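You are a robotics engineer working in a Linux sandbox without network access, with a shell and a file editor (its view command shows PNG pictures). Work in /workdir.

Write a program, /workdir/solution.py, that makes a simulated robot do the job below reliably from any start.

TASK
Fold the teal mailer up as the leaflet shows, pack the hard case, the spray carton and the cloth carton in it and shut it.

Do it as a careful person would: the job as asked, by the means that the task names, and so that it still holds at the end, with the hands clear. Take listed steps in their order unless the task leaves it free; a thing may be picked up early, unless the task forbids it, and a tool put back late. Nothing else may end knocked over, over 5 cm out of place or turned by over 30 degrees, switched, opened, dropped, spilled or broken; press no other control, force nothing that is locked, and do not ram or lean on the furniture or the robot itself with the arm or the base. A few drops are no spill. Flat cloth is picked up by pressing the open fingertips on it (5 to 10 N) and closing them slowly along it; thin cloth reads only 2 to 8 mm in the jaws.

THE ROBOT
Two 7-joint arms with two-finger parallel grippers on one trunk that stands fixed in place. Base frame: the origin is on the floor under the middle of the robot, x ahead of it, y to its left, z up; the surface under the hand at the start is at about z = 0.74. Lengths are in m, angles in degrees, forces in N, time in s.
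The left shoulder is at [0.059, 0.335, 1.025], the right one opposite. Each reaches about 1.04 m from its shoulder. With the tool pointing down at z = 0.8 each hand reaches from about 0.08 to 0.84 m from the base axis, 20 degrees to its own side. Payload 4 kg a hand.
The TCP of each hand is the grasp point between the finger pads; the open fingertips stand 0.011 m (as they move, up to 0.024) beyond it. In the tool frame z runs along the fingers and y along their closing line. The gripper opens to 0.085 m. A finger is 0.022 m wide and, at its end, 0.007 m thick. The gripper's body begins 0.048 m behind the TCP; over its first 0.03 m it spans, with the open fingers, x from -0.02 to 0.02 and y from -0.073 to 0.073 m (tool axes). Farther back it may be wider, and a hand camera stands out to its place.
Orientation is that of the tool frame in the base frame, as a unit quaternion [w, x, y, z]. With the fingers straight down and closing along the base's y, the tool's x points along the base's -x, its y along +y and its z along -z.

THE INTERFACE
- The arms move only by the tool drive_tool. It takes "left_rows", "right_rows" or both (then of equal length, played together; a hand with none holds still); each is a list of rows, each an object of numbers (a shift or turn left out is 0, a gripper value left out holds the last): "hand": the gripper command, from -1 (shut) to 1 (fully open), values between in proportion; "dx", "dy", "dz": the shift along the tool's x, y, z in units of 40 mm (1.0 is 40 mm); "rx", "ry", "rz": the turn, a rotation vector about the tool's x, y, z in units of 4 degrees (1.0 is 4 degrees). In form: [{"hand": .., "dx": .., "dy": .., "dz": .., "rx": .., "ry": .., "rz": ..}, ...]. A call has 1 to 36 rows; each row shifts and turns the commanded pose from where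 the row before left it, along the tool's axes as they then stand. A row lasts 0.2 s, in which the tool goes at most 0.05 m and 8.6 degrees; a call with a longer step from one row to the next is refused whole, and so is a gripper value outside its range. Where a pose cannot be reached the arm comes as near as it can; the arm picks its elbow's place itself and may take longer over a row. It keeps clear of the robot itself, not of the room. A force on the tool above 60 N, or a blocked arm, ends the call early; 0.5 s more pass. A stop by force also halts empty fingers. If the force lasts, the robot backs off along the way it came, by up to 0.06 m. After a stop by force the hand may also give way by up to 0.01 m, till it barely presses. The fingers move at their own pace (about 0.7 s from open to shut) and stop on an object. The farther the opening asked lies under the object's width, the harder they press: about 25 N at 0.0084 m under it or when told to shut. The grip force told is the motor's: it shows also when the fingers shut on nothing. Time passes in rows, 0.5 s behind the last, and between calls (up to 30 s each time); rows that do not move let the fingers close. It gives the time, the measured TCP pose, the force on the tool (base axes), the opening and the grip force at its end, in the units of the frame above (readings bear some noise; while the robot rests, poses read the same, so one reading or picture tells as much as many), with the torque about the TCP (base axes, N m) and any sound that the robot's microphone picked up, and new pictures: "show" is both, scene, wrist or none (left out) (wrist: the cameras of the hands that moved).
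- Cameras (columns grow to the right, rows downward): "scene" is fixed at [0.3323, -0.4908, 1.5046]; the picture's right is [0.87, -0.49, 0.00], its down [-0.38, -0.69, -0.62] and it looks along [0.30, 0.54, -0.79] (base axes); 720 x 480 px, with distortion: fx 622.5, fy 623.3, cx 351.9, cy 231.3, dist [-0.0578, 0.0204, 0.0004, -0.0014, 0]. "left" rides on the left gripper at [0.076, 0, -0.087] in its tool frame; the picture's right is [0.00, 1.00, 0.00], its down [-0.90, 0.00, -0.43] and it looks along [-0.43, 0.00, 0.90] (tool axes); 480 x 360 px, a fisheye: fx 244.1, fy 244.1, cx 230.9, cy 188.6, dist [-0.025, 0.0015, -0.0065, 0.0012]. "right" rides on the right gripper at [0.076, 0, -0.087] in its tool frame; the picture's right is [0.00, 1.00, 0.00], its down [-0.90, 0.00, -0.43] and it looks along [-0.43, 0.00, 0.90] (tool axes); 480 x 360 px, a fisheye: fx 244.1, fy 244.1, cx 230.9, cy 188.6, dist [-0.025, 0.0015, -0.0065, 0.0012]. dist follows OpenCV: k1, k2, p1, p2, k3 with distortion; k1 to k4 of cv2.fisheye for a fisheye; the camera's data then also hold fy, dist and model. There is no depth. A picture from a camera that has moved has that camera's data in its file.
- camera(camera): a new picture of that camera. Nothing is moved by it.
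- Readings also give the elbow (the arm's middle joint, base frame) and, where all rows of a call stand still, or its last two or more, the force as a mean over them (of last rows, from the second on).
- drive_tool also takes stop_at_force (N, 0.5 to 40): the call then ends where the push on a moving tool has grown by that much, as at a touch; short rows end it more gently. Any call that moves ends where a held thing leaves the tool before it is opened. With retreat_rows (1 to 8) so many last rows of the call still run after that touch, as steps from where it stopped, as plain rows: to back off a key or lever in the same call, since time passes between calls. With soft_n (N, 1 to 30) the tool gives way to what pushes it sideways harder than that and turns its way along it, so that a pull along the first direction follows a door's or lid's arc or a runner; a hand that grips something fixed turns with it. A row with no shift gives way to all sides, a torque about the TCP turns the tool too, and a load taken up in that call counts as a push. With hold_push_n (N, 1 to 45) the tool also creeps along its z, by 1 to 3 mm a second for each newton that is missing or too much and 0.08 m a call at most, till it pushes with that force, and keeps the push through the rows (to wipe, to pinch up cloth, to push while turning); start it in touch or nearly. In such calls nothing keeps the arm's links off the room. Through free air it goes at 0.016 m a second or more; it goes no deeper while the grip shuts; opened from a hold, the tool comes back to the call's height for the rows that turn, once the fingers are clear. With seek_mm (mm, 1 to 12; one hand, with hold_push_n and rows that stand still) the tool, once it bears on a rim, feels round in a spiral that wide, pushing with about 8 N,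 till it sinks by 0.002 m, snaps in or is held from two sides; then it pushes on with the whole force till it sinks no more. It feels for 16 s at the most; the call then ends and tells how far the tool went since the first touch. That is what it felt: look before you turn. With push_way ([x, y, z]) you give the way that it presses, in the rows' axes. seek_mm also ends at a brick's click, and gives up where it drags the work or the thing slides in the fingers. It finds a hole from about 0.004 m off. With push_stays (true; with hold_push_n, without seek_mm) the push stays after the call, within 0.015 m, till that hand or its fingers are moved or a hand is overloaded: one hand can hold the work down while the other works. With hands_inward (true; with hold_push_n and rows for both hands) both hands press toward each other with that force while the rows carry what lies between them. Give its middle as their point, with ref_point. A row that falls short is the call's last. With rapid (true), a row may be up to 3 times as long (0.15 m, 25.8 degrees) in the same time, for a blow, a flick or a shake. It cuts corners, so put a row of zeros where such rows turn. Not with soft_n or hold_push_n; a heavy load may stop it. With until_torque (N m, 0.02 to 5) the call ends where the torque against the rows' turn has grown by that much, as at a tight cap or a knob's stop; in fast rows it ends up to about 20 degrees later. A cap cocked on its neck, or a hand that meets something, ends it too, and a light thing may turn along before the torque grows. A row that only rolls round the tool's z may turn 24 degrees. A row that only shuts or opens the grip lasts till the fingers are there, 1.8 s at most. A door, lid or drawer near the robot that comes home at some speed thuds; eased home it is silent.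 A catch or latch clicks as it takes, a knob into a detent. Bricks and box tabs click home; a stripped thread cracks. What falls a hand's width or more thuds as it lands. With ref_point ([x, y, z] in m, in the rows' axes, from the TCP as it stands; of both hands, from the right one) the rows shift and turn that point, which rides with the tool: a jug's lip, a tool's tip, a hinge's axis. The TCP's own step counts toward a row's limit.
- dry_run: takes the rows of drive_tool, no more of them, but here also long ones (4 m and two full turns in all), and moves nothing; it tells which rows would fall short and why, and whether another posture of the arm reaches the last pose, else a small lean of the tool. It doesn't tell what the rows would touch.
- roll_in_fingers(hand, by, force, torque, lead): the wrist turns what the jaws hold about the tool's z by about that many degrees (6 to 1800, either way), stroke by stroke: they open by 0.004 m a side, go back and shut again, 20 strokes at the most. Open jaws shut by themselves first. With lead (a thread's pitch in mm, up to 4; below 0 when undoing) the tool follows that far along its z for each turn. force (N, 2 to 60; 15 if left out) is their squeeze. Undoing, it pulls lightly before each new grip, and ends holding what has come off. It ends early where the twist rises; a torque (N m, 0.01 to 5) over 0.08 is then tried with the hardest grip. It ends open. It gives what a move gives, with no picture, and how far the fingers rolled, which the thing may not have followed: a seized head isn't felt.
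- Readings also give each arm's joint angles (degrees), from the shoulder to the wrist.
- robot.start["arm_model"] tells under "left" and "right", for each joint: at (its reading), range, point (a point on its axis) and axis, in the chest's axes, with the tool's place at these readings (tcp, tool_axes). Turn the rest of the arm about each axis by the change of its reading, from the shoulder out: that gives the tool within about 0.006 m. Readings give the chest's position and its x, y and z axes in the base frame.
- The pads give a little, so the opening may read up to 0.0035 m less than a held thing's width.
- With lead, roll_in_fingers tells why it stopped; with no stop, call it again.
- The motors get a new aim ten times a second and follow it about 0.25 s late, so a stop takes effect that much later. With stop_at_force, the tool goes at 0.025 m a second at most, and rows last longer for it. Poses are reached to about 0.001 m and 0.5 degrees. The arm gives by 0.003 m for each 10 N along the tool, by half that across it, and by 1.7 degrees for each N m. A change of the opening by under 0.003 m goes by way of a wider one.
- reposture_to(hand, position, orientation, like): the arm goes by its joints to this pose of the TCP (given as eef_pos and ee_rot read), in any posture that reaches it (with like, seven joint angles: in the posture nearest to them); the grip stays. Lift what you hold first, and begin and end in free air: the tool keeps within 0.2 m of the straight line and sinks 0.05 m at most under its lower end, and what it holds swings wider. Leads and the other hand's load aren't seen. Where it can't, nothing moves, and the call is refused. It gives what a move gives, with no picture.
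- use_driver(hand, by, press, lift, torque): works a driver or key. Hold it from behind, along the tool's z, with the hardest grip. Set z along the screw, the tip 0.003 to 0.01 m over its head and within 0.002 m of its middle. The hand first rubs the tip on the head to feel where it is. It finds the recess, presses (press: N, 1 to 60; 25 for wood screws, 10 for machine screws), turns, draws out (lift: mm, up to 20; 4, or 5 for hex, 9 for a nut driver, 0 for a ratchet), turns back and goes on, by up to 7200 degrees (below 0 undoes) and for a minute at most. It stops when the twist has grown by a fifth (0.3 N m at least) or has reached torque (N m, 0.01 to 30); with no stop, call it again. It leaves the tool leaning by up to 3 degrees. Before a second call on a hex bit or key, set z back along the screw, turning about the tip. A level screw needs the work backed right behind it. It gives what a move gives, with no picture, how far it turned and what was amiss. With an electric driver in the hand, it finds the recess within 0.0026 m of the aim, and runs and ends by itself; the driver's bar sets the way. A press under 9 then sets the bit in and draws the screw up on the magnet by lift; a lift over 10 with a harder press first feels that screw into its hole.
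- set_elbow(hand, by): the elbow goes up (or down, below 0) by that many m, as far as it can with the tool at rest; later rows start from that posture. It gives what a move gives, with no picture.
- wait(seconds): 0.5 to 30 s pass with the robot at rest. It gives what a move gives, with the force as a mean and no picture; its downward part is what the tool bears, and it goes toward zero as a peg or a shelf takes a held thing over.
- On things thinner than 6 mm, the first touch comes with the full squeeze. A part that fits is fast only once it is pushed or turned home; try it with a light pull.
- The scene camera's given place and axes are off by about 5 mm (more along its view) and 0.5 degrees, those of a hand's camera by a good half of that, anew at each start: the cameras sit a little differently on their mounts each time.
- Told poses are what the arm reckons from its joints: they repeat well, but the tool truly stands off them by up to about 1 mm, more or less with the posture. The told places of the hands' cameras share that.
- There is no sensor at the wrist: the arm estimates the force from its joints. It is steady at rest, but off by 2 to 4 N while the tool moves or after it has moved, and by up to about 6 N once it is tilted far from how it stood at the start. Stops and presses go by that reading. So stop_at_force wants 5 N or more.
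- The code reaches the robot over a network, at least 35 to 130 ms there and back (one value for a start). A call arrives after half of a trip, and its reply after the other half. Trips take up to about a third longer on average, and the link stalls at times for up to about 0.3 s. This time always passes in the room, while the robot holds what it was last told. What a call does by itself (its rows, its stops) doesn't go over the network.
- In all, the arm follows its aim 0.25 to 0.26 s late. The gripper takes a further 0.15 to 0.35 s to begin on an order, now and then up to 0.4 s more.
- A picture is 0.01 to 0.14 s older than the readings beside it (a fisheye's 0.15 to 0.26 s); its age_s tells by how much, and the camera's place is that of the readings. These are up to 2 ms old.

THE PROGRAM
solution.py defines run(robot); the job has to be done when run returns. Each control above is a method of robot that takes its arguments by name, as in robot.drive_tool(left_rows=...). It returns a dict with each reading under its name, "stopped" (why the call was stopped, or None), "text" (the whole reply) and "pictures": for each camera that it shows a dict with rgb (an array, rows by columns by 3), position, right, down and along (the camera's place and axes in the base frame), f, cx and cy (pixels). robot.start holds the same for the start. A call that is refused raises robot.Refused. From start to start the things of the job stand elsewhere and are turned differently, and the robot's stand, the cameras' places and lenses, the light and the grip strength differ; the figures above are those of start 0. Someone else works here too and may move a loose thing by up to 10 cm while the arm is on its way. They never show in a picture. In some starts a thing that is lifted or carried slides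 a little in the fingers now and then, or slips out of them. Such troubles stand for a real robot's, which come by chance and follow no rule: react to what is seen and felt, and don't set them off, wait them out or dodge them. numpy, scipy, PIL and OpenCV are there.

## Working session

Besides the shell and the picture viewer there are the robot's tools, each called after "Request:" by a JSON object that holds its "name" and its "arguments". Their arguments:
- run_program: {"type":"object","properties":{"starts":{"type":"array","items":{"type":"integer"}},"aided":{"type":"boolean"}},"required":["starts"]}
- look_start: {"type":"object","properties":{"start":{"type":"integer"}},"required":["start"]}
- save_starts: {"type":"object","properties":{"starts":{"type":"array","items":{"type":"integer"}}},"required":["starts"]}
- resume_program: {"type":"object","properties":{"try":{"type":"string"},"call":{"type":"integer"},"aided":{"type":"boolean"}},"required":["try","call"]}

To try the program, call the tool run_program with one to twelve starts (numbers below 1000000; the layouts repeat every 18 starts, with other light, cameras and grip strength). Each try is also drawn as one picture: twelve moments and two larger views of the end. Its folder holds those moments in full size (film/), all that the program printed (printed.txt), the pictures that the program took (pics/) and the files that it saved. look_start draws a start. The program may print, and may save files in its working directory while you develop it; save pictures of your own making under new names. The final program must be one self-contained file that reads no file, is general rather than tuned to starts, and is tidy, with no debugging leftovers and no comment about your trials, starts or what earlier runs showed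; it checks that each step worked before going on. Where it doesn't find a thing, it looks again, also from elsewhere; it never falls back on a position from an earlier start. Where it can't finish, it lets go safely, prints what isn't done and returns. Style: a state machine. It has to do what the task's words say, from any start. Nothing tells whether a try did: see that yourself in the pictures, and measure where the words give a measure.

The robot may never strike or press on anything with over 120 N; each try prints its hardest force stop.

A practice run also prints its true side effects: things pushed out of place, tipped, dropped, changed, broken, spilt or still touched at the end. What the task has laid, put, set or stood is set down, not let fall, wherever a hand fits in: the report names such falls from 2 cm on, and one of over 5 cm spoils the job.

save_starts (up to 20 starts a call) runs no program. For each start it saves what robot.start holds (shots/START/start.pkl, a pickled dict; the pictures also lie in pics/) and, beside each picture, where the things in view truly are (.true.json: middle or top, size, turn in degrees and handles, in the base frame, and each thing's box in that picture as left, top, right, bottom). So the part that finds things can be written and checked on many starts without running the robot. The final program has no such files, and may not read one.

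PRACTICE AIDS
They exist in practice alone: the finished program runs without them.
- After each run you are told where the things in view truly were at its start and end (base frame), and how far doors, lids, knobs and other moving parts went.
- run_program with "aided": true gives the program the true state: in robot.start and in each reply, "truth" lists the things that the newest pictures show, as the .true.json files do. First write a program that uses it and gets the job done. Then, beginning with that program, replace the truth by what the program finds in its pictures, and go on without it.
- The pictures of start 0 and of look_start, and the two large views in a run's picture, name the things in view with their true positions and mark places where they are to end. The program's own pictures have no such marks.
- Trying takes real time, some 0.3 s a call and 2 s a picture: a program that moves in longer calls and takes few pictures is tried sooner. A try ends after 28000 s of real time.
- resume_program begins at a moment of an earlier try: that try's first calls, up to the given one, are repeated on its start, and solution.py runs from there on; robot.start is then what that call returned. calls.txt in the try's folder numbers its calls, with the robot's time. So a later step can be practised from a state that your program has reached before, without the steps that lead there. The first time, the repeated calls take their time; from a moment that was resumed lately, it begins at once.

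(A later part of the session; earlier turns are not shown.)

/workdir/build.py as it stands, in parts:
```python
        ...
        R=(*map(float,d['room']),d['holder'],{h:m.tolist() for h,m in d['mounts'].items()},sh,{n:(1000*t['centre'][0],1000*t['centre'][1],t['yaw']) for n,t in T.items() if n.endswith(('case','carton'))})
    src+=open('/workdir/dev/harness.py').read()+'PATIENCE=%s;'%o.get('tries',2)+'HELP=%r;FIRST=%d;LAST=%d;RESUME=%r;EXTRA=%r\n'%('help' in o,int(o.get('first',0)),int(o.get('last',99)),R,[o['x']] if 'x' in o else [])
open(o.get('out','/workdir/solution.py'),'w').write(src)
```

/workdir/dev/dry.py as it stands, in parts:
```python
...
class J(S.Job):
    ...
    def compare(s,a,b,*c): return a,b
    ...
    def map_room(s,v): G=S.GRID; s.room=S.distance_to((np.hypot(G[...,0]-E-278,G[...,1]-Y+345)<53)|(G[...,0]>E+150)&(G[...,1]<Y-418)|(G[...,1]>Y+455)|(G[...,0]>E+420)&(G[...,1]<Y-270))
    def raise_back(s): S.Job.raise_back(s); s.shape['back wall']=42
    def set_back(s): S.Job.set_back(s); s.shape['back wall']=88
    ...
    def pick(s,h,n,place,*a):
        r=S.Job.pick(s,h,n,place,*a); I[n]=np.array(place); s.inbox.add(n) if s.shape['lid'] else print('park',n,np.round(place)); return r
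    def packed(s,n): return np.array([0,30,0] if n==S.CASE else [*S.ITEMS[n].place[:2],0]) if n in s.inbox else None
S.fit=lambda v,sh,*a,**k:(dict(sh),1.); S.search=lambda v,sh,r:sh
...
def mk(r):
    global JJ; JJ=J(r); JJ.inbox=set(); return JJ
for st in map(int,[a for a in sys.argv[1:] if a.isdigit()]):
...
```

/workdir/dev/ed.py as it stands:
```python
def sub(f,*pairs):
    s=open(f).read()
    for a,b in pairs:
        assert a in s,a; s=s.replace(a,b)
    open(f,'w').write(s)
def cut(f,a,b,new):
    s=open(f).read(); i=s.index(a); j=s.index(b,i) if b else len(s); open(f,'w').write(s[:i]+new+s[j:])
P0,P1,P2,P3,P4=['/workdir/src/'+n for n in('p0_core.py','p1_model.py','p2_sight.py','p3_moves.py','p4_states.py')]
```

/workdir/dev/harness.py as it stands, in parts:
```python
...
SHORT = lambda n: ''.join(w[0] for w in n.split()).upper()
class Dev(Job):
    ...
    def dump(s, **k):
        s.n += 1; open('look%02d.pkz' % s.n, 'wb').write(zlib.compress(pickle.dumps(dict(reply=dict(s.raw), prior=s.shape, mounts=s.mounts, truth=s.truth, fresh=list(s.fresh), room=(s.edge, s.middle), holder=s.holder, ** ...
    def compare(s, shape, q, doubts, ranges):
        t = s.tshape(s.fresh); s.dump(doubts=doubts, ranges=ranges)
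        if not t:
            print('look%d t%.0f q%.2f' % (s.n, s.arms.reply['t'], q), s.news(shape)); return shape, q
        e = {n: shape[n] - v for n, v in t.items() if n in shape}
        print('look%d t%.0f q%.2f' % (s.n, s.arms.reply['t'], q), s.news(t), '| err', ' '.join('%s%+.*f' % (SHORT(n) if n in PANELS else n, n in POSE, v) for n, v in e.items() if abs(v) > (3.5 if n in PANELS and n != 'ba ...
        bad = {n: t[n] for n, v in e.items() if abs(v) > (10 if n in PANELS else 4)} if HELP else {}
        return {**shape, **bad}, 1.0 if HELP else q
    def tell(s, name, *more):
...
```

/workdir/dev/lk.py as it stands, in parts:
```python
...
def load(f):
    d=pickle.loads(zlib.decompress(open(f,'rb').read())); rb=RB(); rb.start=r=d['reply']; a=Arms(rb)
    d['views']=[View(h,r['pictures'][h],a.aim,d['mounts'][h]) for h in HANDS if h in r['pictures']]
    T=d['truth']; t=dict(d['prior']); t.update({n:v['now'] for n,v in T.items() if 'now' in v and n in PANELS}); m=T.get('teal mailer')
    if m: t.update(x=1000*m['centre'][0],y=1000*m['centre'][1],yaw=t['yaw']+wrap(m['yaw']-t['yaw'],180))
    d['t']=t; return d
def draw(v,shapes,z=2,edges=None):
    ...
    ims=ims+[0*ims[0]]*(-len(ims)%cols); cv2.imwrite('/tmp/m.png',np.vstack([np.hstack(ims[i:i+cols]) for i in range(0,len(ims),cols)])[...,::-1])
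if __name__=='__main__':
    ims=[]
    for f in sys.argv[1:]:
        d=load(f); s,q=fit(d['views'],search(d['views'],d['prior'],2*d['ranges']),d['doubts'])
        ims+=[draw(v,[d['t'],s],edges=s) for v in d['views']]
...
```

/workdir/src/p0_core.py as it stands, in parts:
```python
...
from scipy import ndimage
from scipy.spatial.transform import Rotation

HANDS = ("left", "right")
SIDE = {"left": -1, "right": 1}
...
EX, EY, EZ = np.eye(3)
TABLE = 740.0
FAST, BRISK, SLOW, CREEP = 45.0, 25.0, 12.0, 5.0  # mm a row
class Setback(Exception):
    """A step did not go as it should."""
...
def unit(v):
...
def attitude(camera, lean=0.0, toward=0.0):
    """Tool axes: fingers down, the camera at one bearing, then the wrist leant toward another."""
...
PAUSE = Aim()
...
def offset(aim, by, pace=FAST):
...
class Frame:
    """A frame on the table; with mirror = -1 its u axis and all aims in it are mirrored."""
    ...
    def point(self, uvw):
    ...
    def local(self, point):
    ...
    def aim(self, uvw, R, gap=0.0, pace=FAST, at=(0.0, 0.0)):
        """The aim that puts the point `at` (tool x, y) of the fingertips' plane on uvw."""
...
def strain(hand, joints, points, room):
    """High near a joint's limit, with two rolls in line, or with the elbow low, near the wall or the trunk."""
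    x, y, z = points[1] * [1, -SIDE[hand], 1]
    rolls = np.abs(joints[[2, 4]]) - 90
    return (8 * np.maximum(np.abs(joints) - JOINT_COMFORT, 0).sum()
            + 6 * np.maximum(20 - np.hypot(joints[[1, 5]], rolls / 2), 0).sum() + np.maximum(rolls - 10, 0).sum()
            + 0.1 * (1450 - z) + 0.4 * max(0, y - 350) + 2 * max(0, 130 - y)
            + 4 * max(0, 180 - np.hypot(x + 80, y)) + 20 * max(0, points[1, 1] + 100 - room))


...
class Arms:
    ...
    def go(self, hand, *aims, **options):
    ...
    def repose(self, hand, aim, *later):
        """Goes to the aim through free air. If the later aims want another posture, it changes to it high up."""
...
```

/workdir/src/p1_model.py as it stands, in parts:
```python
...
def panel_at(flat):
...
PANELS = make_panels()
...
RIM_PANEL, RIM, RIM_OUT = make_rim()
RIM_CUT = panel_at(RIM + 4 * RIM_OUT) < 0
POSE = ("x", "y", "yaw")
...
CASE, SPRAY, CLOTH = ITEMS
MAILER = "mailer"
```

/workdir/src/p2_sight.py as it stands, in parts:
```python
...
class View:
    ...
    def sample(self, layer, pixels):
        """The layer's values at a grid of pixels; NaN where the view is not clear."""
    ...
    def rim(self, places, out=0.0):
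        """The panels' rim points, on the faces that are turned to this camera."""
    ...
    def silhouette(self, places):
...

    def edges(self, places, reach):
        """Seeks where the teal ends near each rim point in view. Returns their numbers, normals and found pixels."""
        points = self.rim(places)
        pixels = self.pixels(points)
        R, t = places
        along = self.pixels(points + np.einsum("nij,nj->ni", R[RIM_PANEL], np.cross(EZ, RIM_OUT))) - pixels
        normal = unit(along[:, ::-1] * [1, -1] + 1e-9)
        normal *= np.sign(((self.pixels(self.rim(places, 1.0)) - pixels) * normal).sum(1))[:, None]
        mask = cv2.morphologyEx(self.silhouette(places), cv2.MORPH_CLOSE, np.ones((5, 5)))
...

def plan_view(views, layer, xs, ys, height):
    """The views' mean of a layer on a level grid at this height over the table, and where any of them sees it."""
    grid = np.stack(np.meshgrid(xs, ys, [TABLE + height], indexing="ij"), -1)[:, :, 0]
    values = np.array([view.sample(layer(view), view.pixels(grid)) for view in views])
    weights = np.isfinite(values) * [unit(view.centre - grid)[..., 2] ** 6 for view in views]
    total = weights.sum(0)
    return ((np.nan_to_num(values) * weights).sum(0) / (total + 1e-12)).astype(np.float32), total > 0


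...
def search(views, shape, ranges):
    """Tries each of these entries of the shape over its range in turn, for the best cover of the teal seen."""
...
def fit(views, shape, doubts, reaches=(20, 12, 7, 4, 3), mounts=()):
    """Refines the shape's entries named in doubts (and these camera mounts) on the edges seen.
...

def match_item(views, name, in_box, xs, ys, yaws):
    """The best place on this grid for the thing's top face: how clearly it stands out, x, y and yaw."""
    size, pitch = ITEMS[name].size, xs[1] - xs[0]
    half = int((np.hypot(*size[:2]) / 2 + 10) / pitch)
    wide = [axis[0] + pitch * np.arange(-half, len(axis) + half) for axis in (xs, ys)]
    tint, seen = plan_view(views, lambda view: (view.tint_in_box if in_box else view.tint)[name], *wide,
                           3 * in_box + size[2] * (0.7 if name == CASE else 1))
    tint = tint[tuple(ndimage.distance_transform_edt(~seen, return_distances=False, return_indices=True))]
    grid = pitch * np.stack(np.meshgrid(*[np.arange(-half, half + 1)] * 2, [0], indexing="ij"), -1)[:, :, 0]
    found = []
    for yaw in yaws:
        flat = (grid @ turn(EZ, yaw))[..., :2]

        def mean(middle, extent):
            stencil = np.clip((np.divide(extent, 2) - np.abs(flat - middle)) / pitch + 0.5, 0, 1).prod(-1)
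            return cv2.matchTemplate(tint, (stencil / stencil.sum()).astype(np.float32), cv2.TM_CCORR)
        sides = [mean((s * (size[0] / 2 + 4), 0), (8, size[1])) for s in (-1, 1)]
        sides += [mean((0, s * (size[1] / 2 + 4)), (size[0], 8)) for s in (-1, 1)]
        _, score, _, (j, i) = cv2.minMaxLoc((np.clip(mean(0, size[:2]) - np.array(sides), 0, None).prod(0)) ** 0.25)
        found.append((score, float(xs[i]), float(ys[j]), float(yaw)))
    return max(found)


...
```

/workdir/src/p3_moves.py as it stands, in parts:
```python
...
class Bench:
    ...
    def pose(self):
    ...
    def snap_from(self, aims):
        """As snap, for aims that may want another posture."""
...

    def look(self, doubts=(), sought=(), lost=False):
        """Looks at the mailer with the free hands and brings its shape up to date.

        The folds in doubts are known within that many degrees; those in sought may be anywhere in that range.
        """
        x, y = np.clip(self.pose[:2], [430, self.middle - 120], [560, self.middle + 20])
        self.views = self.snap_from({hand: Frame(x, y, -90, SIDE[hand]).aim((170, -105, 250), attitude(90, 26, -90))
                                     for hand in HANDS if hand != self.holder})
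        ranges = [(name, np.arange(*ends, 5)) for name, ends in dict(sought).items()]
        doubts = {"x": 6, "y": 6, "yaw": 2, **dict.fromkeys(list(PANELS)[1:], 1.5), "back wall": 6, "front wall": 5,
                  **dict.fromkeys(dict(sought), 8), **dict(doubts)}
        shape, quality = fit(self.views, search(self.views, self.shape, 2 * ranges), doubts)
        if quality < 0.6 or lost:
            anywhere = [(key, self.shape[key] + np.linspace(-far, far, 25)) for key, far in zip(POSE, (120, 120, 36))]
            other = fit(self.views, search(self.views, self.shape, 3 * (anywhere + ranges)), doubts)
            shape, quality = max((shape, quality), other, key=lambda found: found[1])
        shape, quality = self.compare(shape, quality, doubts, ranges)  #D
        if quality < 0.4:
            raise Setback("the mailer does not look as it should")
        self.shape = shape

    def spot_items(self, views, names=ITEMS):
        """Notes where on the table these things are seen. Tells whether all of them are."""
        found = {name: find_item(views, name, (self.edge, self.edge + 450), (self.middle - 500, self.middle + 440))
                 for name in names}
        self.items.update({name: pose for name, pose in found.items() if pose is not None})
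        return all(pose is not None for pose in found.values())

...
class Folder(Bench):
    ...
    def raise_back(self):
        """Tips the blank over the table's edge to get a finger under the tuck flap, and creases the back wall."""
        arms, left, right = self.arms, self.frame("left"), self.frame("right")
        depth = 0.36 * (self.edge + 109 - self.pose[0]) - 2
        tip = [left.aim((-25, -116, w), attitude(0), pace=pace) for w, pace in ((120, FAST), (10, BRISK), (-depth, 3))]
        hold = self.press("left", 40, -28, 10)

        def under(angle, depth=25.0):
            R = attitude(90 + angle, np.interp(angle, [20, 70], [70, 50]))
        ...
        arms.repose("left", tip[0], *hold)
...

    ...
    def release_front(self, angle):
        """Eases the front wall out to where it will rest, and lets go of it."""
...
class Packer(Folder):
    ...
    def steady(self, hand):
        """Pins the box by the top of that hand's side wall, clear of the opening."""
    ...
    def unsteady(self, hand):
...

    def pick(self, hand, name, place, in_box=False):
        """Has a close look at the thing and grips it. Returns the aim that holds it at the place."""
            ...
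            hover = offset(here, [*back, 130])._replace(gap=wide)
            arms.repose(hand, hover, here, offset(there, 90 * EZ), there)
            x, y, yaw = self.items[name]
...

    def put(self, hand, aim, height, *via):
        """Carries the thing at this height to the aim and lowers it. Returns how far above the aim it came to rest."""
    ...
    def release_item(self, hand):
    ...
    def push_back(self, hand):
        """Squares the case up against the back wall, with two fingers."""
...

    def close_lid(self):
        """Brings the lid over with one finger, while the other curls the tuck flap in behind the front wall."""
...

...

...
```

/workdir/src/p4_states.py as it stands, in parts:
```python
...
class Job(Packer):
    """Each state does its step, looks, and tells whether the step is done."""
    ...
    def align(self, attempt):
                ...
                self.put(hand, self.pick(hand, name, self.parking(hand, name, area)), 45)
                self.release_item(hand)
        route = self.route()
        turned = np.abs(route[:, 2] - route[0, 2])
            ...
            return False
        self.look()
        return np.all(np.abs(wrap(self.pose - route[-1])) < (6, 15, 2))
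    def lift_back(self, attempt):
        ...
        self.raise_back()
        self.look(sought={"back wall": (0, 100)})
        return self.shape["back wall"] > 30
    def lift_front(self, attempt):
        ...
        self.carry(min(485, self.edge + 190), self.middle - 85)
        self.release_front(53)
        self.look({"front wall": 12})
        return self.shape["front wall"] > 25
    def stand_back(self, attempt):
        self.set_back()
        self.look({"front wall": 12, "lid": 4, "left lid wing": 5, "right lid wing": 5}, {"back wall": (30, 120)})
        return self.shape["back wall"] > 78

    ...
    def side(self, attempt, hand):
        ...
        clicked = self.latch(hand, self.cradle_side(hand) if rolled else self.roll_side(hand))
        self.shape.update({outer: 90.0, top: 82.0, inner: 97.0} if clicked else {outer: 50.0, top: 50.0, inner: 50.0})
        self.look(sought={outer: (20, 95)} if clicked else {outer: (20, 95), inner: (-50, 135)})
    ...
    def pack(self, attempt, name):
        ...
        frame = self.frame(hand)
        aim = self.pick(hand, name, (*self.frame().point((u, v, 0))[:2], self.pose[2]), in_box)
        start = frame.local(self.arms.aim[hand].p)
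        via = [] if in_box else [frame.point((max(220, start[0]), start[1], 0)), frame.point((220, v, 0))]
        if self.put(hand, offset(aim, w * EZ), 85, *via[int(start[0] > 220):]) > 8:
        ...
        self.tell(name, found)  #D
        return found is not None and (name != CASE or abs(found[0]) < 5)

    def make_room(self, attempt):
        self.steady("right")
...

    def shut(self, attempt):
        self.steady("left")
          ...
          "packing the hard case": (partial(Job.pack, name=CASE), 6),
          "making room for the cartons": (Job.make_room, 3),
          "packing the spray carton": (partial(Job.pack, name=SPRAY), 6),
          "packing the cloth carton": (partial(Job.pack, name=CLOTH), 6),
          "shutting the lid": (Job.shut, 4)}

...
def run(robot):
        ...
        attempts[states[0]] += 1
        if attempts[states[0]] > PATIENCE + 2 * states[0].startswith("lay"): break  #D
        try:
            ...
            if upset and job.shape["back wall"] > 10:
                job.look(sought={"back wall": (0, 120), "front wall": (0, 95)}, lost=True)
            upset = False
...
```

View /tmp/m.png

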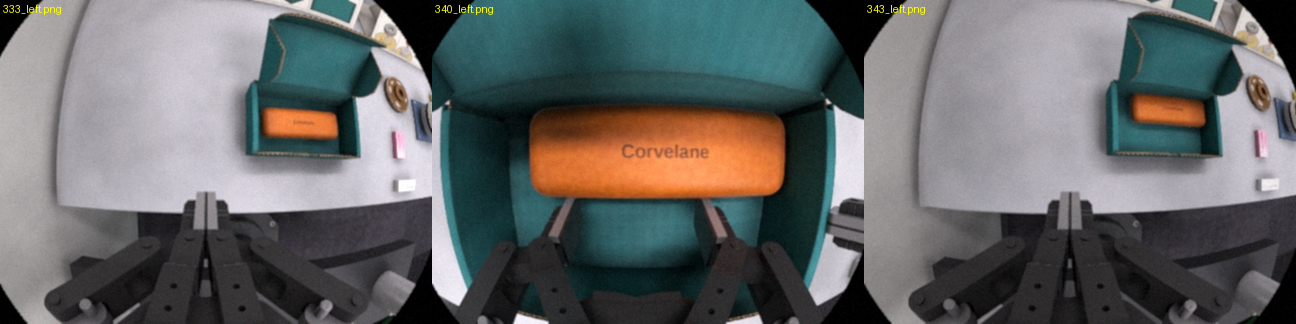

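```bash
cd /workdir && python3 - <<'E'
import sys,re; sys.path.insert(0,'dev')
from ed import *
cut(P2,"    def edges(self, places, reach):","def plan_view(",'''    def outline(self, places):
        """The rim points at which the teal should be seen to end: their numbers, pixels and outward normals."""
        points, (R, t) = self.rim(places), places
        pixels, ray = self.pixels(points), self.centre - points
        along = self.pixels(points + np.einsum("nij,nj->ni", R[RIM_PANEL], np.cross(EZ, RIM_OUT))) - pixels
        normal = unit(along[:, ::-1] * [1, -1] + 1e-9)
        normal *= np.sign(((self.pixels(self.rim(places, 1.0)) - pixels) * normal).sum(1))[:, None]
        mask = cv2.morphologyEx(self.silhouette(places), cv2.MORPH_CLOSE, np.ones((5, 5)))
        ladder = self.sample(mask, pixels[:, None] + np.array([-3, 3, 6])[:, None] * normal[:, None])
        outermost = (ladder[:, 0] > 0.9) & (ladder[:, 1:].sum(1) < 0.1)
        start, way = (points - t[:, None]) @ R, ray @ R
        share = -start[..., 2] / (way[..., 2] + 1e-9)
        hit = panel_at(start + share[..., None] * way) == np.arange(len(R))[:, None]
        shown = ~(hit & (share > 0.015) & (share < 1)).any(0)
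        # Against other panels, a rim shows only by its brown cut edge; one just inside another would be mistaken for it.
        facing = (np.einsum("nij,nj->ni", R[RIM_PANEL], RIM_OUT) * ray).sum(1) / (ray ** 2).sum(1)
        brown = shown & RIM_CUT & (facing * self.lens["f"] > 0.6)
        crowded = (cdist(pixels - 1.5 * normal, pixels[brown]) < 4) & (cdist(points, points[brown]) > 12)
        index = np.flatnonzero(shown & ~crowded.any(1) & (outermost | brown & (ladder.sum(1) > 2.9)))
        return index, pixels[index], normal[index]

    def edges(self, places, reach):
        """Seeks where the teal ends near each point of the outline. Returns their numbers, normals and found pixels."""
        index, pixels, normal = self.outline(places)
        if not len(index):
            return index, normal, pixels
        steps = np.arange(-reach - 1, reach + 1.1, 0.5)
        grid = pixels[:, None] + steps[:, None] * normal[:, None]
        chroma, teal = self.sample(self.chroma, grid), self.sample(self.tint[MAILER], grid - 1.5 * normal[:, None])
        fall = np.nan_to_num(chroma[:, :-4] - chroma[:, 4:])
        before, peak, after = fall[:, :-2], fall[:, 1:-1], fall[:, 2:]
        shifts = steps[3:-3] + 0.25 * (before - after) / np.minimum(before + after - 2 * peak, -1e-6)
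        ends = ((peak >= np.maximum(before, after)) & (teal[:, 1:-5] > 0.4)
                & (peak > 0.015 + 0.2 * chroma[:, 1:-5]) & (teal[:, 6:] < teal[:, :-6] + 0.05)
                & (self.sample(self.tint[MAILER], grid + 1.5 * normal[:, None])[:, 3:-3] < 0.7))
        shifts = np.where(ends, shifts, 1000)
        found = pixels + np.take_along_axis(shifts, np.abs(shifts).argmin(1)[:, None], 1) * normal
        clear = np.isfinite(chroma[:, np.abs(steps) < 4]).all(1)
        return index[clear], normal[clear], found[clear]


''')
sub(P2,(" & (teal[:, 6:] < teal[:, :-6] + 0.05)",""))
sub(P0,("from scipy.spatial.transform","from scipy.spatial.distance import cdist\nfrom scipy.spatial.transform"))
cut(P3,"    def look(self,","    def spot_items",'''    def look(self, sought=(), lost=False):
        """Looks at the mailer with the free hands and brings its shape up to date."""
        x, y = np.clip(self.pose[:2], [450, self.middle - 120], [560, self.middle])
        self.views = self.snap_from({hand: Frame(x, y, -90, SIDE[hand]).aim((170, -122, 260), attitude(90, 34, -90))
                                     for hand in HANDS if hand != self.holder})
        shape, quality = find_shape(self.views, self.shape, dict(sought), lost)
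        shape, quality = self.compare(shape, quality, dict(sought), lost)  #D
        if quality < 0.4:
            raise Setback("the mailer does not look as it should")
        self.shape = shape

''')
sub(P2,("def match_item(",'''def find_shape(views, shape, sought, lost):
    """The mailer's shape near this one, and how well it fits. The sought folds may be anywhere in their ranges."""
    ranges = {"back wall": shape["back wall"] + np.array([-12, 13]), **sought}
    ranges = [(name, np.arange(*ends, 3 if name == "back wall" else 5)) for name, ends in ranges.items()]
    doubts = {"x": 6, "y": 6, "yaw": 2, "back wall": 6, "front wall": 5, "lid": 3, "tuck flap": 2,
              **dict.fromkeys(sought, 8)}
    found = fit(views, search(views, shape, 2 * ranges), doubts)
    if found[1] < 0.65 or lost:
        anywhere = [(key, shape[key] + np.linspace(-far, far, 25)) for key, far in zip(POSE, (120, 120, 36))]
        found = max(found, fit(views, search(views, shape, 3 * (anywhere + ranges)), doubts), key=lambda it: it[1])
    return found


def match_item('''))
sub('dev/harness.py',("def compare(s, shape, q, doubts, ranges):","def compare(s, shape, q, sought, lost):"),("s.dump(doubts=doubts, ranges=ranges)","s.dump(sought=sought, lost=lost)"))
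sub('dev/lk.py',("    d['t']=t; return d","""    if 'ranges' in d: d.update(sought={n:(r[0],r[-1]+5) for n,r in d['ranges']},lost=False)
    d['t']=t; return d"""),("fit(d['views'],search(d['views'],d['prior'],2*d['ranges']),d['doubts'])","find_shape(d['views'],d['prior'],d['sought'],d['lost'])"))
sub(P4,('''        self.release_front(53)
        self.look({"front wall": 12})''','''        self.release_front(53)
        self.look({"front wall": (0, 95)})'''),
('''        self.look({"front wall": 12, "lid": 4, "left lid wing": 5, "right lid wing": 5}, {"back wall": (30, 120)})
''','''        self.shape.update({"left back ear": -44.0, "right back ear": -44.0})
        self.look({"back wall": (30, 120)})
'''),("top: 82.0, inner: 97.0} if clicked","top: 90.0, inner: 90.0} if clicked"),("self.look(sought=","self.look("),("job.look(sought=","job.look("))
cut(P4,"        via = [] if in_box","        self.release_item(hand)\n        self.look()",'''        # The way in leads over the front wall, past the lid's wings.
        via = [] if in_box else [(max(220, start[0]), start[1], 0), (220, -38, 0), (u, -38, 0)]
        if self.put(hand, offset(aim, w * EZ), 85, *map(frame.point, via)) > 8:
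            raise Setback("the %s does not go down into the box" % name)
''')
sub(P4,("(220, -38, 0), (u, -38, 0)]","(220, -38, 0), (SIDE[hand] * u, -38, 0)]"),
("return found is not None and (name != CASE or abs(found[0]) < 5)","return found is not None"))
cut(P4,"    def make_room(","    def shut(",'''    def settle_case(self, attempt):
        """Gets the case to the back, to make room for the cartons, and to the middle, clear of the lid's wings."""
        found = self.packed(CASE)
        self.tell(CASE, found)  #D
        if found is None:
            raise Setback("the %s is not seen in the box" % CASE)
        if found[1] > 24 and abs(found[0]) < 5:
            return True
        self.steady("right")
        if found[1] > 24:
            self.centre_case("left", -found[0])
        else:
            self.push_back("left")
        self.unsteady("right")
        self.look()
        return False

''')
sub(P4,('(Job.make_room, 3)','(Job.settle_case, 7)'),('''          "shutting the lid"''','''          "clearing the way for the lid's wings": (Job.settle_case, 5),
          "shutting the lid"'''),('2 * states[0].startswith("lay")','2 * states[0].startswith(("lay", "mak"))'))
sub(P3,("    def close_lid(self):",'''    def centre_case(self, hand, u):
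        """Drags the case to the middle from u (counted toward that hand's side), with the fingertips on its top."""
        frame, R, end = self.frame(hand), attitude(0, 8, -90), -u - 3 * np.sign(u)
        path = [frame.aim((at, 22, w), R, 0.0, pace) for at, w, pace in
                ((0, 100, FAST), (0, 48, BRISK), (0, 34, CREEP), (end, 34, 3), (end, 48, CREEP), (end, 100, BRISK))]
        self.arms.repose(hand, offset(path[0], frame.axes @ [0, -60, 20]), *path)
        self.arms.go(hand, *path[1:4], PAUSE, path[4], offset(path[5], frame.axes @ [0, -60, 20], BRISK))

    def close_lid(self):'''))
sub('dev/dry.py',("return np.array([0,30,0] if n==S.CASE else","return np.array(s.seq.pop(0) if n==S.CASE else"),("JJ.inbox=set()","JJ.inbox=set(); JJ.seq=[[0,3,0]]*2+[[9,30,0]]+[[0,30,0]]*9"))
E
python3 build.py help
cat > dev/ev.py <<'E'
"""ev.py dirs/files... : re-runs find_shape on dumps, prints errors"""
from lk import *
from multiprocessing import Pool
import time
cv2.setNumThreads(1)
def one(f):
    d=load(f)
    if 'sought' not in d: return None
    t0=time.process_time(); s,q=find_shape(d['views'],d['prior'],d['sought'],d['lost'])
    e={k:s[k]-d['t'][k] for k in s if k in POSE and 'teal mailer' in d['fresh'] or k in d['fresh'] and k in ('back wall','front wall','lid','tuck flap',*d['sought'])}
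    return f,q,e,time.process_time()-t0
if __name__=='__main__':
    F=[f for a in sys.argv[1:] if '/' in a for f in (sorted(glob.glob(a+'/look*.pkz')) or [a]) if f.endswith('pkz')]
    R=[r for r in Pool(2).map(one,F) if r]; k=float(([a for a in sys.argv[1:] if '/' not in a]+[1])[0])
    for f,q,e,t in R:
        o=' '.join('%s%+.1f'%(SHORT(n) if n in PANELS else n,v) for n,v in e.items() if abs(v)>k*{'x':2,'y':2,'yaw':1.2,'back wall':1.5,'lid':3}.get(n,4))
        if o or q<.6: print(f[5:-4].replace('_start','s').replace('/look','.'),'q%.2f'%q,o)
    print('n',len(R),'q',np.percentile([r[1] for r in R],[0,10,50]).round(2),'cpu %.1f'%np.mean([r[3] for r in R]),*['%s %+.1f±%.1f'%(n,np.mean(v),np.std(v)) for n in (*POSE,'back wall','front wall','lid') for v in [[r[2][n] for r in R if n in r[2]]]])
E
export OMP_NUM_THREADS=1 OPENBLAS_NUM_THREADS=1; python3 dev/ev.py runs/052_start0; python3 dev/dry.py 0 1 6 9
```

```text
052s0.12 q0.77 LBE-27.6
052s0.15 q0.74 FW-4.3
052s0.16 q0.77 FW-4.5
052s0.17 q0.55 FW-4.3
052s0.19 q0.77 x-2.4
052s0.20 q0.75 x-4.0
052s0.21 q0.64 x-2.8
052s0.22 q0.58 
052s0.23 q0.62 BW-1.7 x-2.3
052s0.24 q0.69 BW-2.0
052s0.25 q0.61 BW-2.2
052s0.26 q0.61 x+7.6
052s0.28 q0.60 x+8.1
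052s0.30 q0.61 x+7.9
052s0.33 q0.64 x+7.9
052s0.36 q0.50 x+8.2
052s0.38 q0.49 FW+4.1 BW-12.7 L+12.7 TF+25.5 x-13.9
052s0.39 q0.52 FW+5.1 BW-11.5 L+11.7 TF+25.4 x-13.3 y+2.0
n 29 q [0.49 0.54 0.71] cpu 0.2 x -0.6±5.1 y +0.3±0.7 yaw +0.1±0.4 back wall -2.0±3.7 front wall +0.4±2.3 lid +2.3±3.5
0 300 0 t800 
1 250 0 t761 release_front:rj4 2; set_back:leaf 11; grip_front:rj4 1;
6 400 0 t701 
9 350 100 t744 latch:lj4 0; latch:wall -102; snap_from:hh 1; pick:wall 11; snap:wall 11; put:wall -20;
```

```bash
cd /workdir && python3 dev/dry.py 9 v q > /tmp/a; grep -B7 -A1 -m1 "'wall': -[0-9][0-9]" /tmp/a | cut -c1-210; grep -B8 "put.*'wall': -[0-9][0-9]" /tmp/a | cut -c1-210
```

```text
140 t417.2 raise_side       L975  r    l sw -7 w -54  55   59 r sw 25 w  16  31   44  [505 280 774] [448 -24 830] [ -8  49  12 104] [  4  42 -37 105]
141 t418.2 raise_side       L976  l    l sw -7 w -55  54   59 r sw 25 w  16  31   44  [505 262 774] [448 -24 830] [ -7  48  11 105] [  4  42 -37 105]
142 t420.2 raise_side       L977  lr   l sw -7 w -55  54   58 r sw 24 w  18  26   44  [505 261 778] [448 -24 795] [ -6  48  11 105] [  6  45 -35 106]
143 t427.0 raise_side       L978  l    l sw -7 w -46  65   45 r sw 24 w  18  26   44  [505 261 893] [448 -24 795] [ -4  35  15 102] [  6  45 -35 106]
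144 t429.0 snap             L10   l    l sw -6 w  30  35  -59 r sw 24 w  18  26   44  [ 370  205 1020] [448 -24 795] [ 21 -12 -16 132] [  6  45 -35 106]
145 t434.8 square_back      L986  l    l sw -5 w -38  68   27 r sw 24 w  18  26   44  [616 247 891] [448 -24 795] [-3 44  9 78] [  6  45 -35 106]
146 t437.0 snap             L10   l    l sw -3 w  33  37  -63 r sw 24 w  18  26   44  [ 370  205 1020] [448 -24 795] [ 33 -12  -8 132] [  6  45 -35 106]
147 t438.8 latch            L1020 l    l sw 48 w -53 -25   67 r sw 24 w  18  26   44 {'lj4': 0, 'wall': -78} [504 311 844] [448 -24 795] [-58  52 -67 135] [  6  45 -35 106]
148 t443.4 latch            L1021 l    l sw 55 w -52 -55   42 r sw 24 w  18  26   44 {'lj4': 8, 'wall': -102} [504 122 816] [448 -24 795] [-20  61 -68 133] [  6  45 -35 106]
== t576 packing the hard case
190 t577.2 pick             L1105 l    l sw -7 w  33  43  -73 r sw  0 w  41  50  -89  [ 320  190 1020] [ 320 -150 1020] [ 38 -15 -14 134] [ 69 -10   4 131]
191 t582.2 pick             L1105 rpl  l sw-22 w -20  81 -165 r sw  0 w  41  50  -89 {'wall': 15, 'lj7': 10} [ 560  518 1010] [ 320 -150 1020] [-1 35 37 70] [ 69 -10   4 131]
192 t583.4 pick             L1105 l    l sw-22 w -23  66 -161 r sw  0 w  41  50  -89 {'wall': 11} [560 518 909] [ 320 -150 1020] [-1 40 35 81] [ 69 -10   4 131]
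193 t584.4 snap             L10   l    l sw-22 w -23  66 -161 r sw  0 w  41  50  -89 {'wall': 11} [560 518 909] [ 320 -150 1020] [-1 40 35 81] [ 69 -10   4 131]
194 t585.8 pick             L1117 l    l sw-20 w -28  49 -154 r sw  0 w  41  50  -89 {'wall': 11} [518 518 809] [ 320 -150 1020] [-3 44 32 96] [ 69 -10   4 131]
195 t587.6 pick             L1118 l    l sw-20 w -30  45 -152 r sw  0 w  41  50  -89 {'wall': 11} [518 518 779] [ 320 -150 1020] [-4 46 30 97] [ 69 -10   4 131]
196 t588.6 pick             L1120 l    l sw-20 w -30  45 -152 r sw  0 w  41  50  -89 {'wall': 17} [518 518 779] [ 320 -150 1020] [-4 46 30 97] [ 69 -10   4 131]
197 t596.4 put              L1130 l    l sw  0 w  -1  45 -121 r sw  0 w  41  50  -89 {'wall': -20} [417  98 864] [ 320 -150 1020] [ 35  29   2 106] [ 69 -10   4 131]
```

```bash
cd /workdir && python3 - <<'E'
import sys,re; sys.path.insert(0,'dev')
from ed import *
sub(P0,("""            + 6 * np.maximum(20 - np.hypot(joints[[1, 5]], rolls / 2), 0).sum() + np.maximum(rolls - 10, 0).sum()
""","""            + 6 * np.maximum(22 - np.hypot(joints[[1, 5, 1]], [*rolls / 2, joints[5]]), 0).sum()
            + np.maximum(rolls - 10, 0).sum()
"""))
sub(P3,("def pick(self, hand, name, place, in_box=False):","def pick(self, hand, name, place, via=(), in_box=False):"),
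("arms.repose(hand, hover, here, offset(there, 90 * EZ), there)","arms.repose(hand, hover, here, *[there._replace(p=p + 110 * EZ) for p in (*via, there.p)], there)"))
cut(P4,"        aim = self.pick(hand, name, (*self.frame()","            raise Setback(\"the %s does not go down",'''        start = frame.local((*self.items[name][:2], TABLE))
        # The way in leads round the box and over its front wall, past the lid's wings.
        way = [(220, start[1], 0), (220, -38, 0), (SIDE[hand] * u, -38, 0)][int(start[0] > 220):]
        via = [] if in_box else frame.point(way)
        aim = self.pick(hand, name, (*self.frame().point((u, v, 0))[:2], self.pose[2]), via, in_box)
        if self.put(hand, offset(aim, w * EZ), 85, *via) > 8:
''')
E
python3 build.py help;export OMP_NUM_THREADS=1 OPENBLAS_NUM_THREADS=1; cat > dev/all.sh <<'E'
export OMP_NUM_THREADS=1 OPENBLAS_NUM_THREADS=1
python3 dev/dry.py 0 1 2 3 4 5 6 7 8 > /tmp/a & python3 dev/dry.py 9 10 11 12 13 14 15 16 17 > /tmp/b; wait; cat /tmp/a /tmp/b
E
sh dev/all.sh
```

```text
0 300 0 t831 
1 250 0 t758 release_front:rj4 2; set_back:leaf 11; grip_front:rj4 1;
2 300 0 t772 
3 350 50 t764 
4 300 0 t776 
5 400 0 t750 
6 400 0 t721 
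7 300 0 t774 
8 300 0 t795 slide:wall 10; snap_from:wall 8;
9 350 100 t757 pick:wall 11; snap:wall 11;
10 250 0 t766 release_front:rj4 2; set_back:leaf 11; grip_front:rj4 1;
11 350 50 t746 raise_back:lj7 0;
12 400 0 t730 
13 300 0 t801 
14 350 50 t764 
15 400 0 t719 
16 300 0 t837 
17 350 50 t815 
```

```bash
cd /workdir && ls && wc -l src/*.py
```

```text
build.py
dev
pics
runs
shots
solution.py
src
start0
tr.py
  304 src/p0_core.py
   99 src/p1_model.py
  223 src/p2_sight.py
  571 src/p3_moves.py
  231 src/p4_states.py
 1428 total
```

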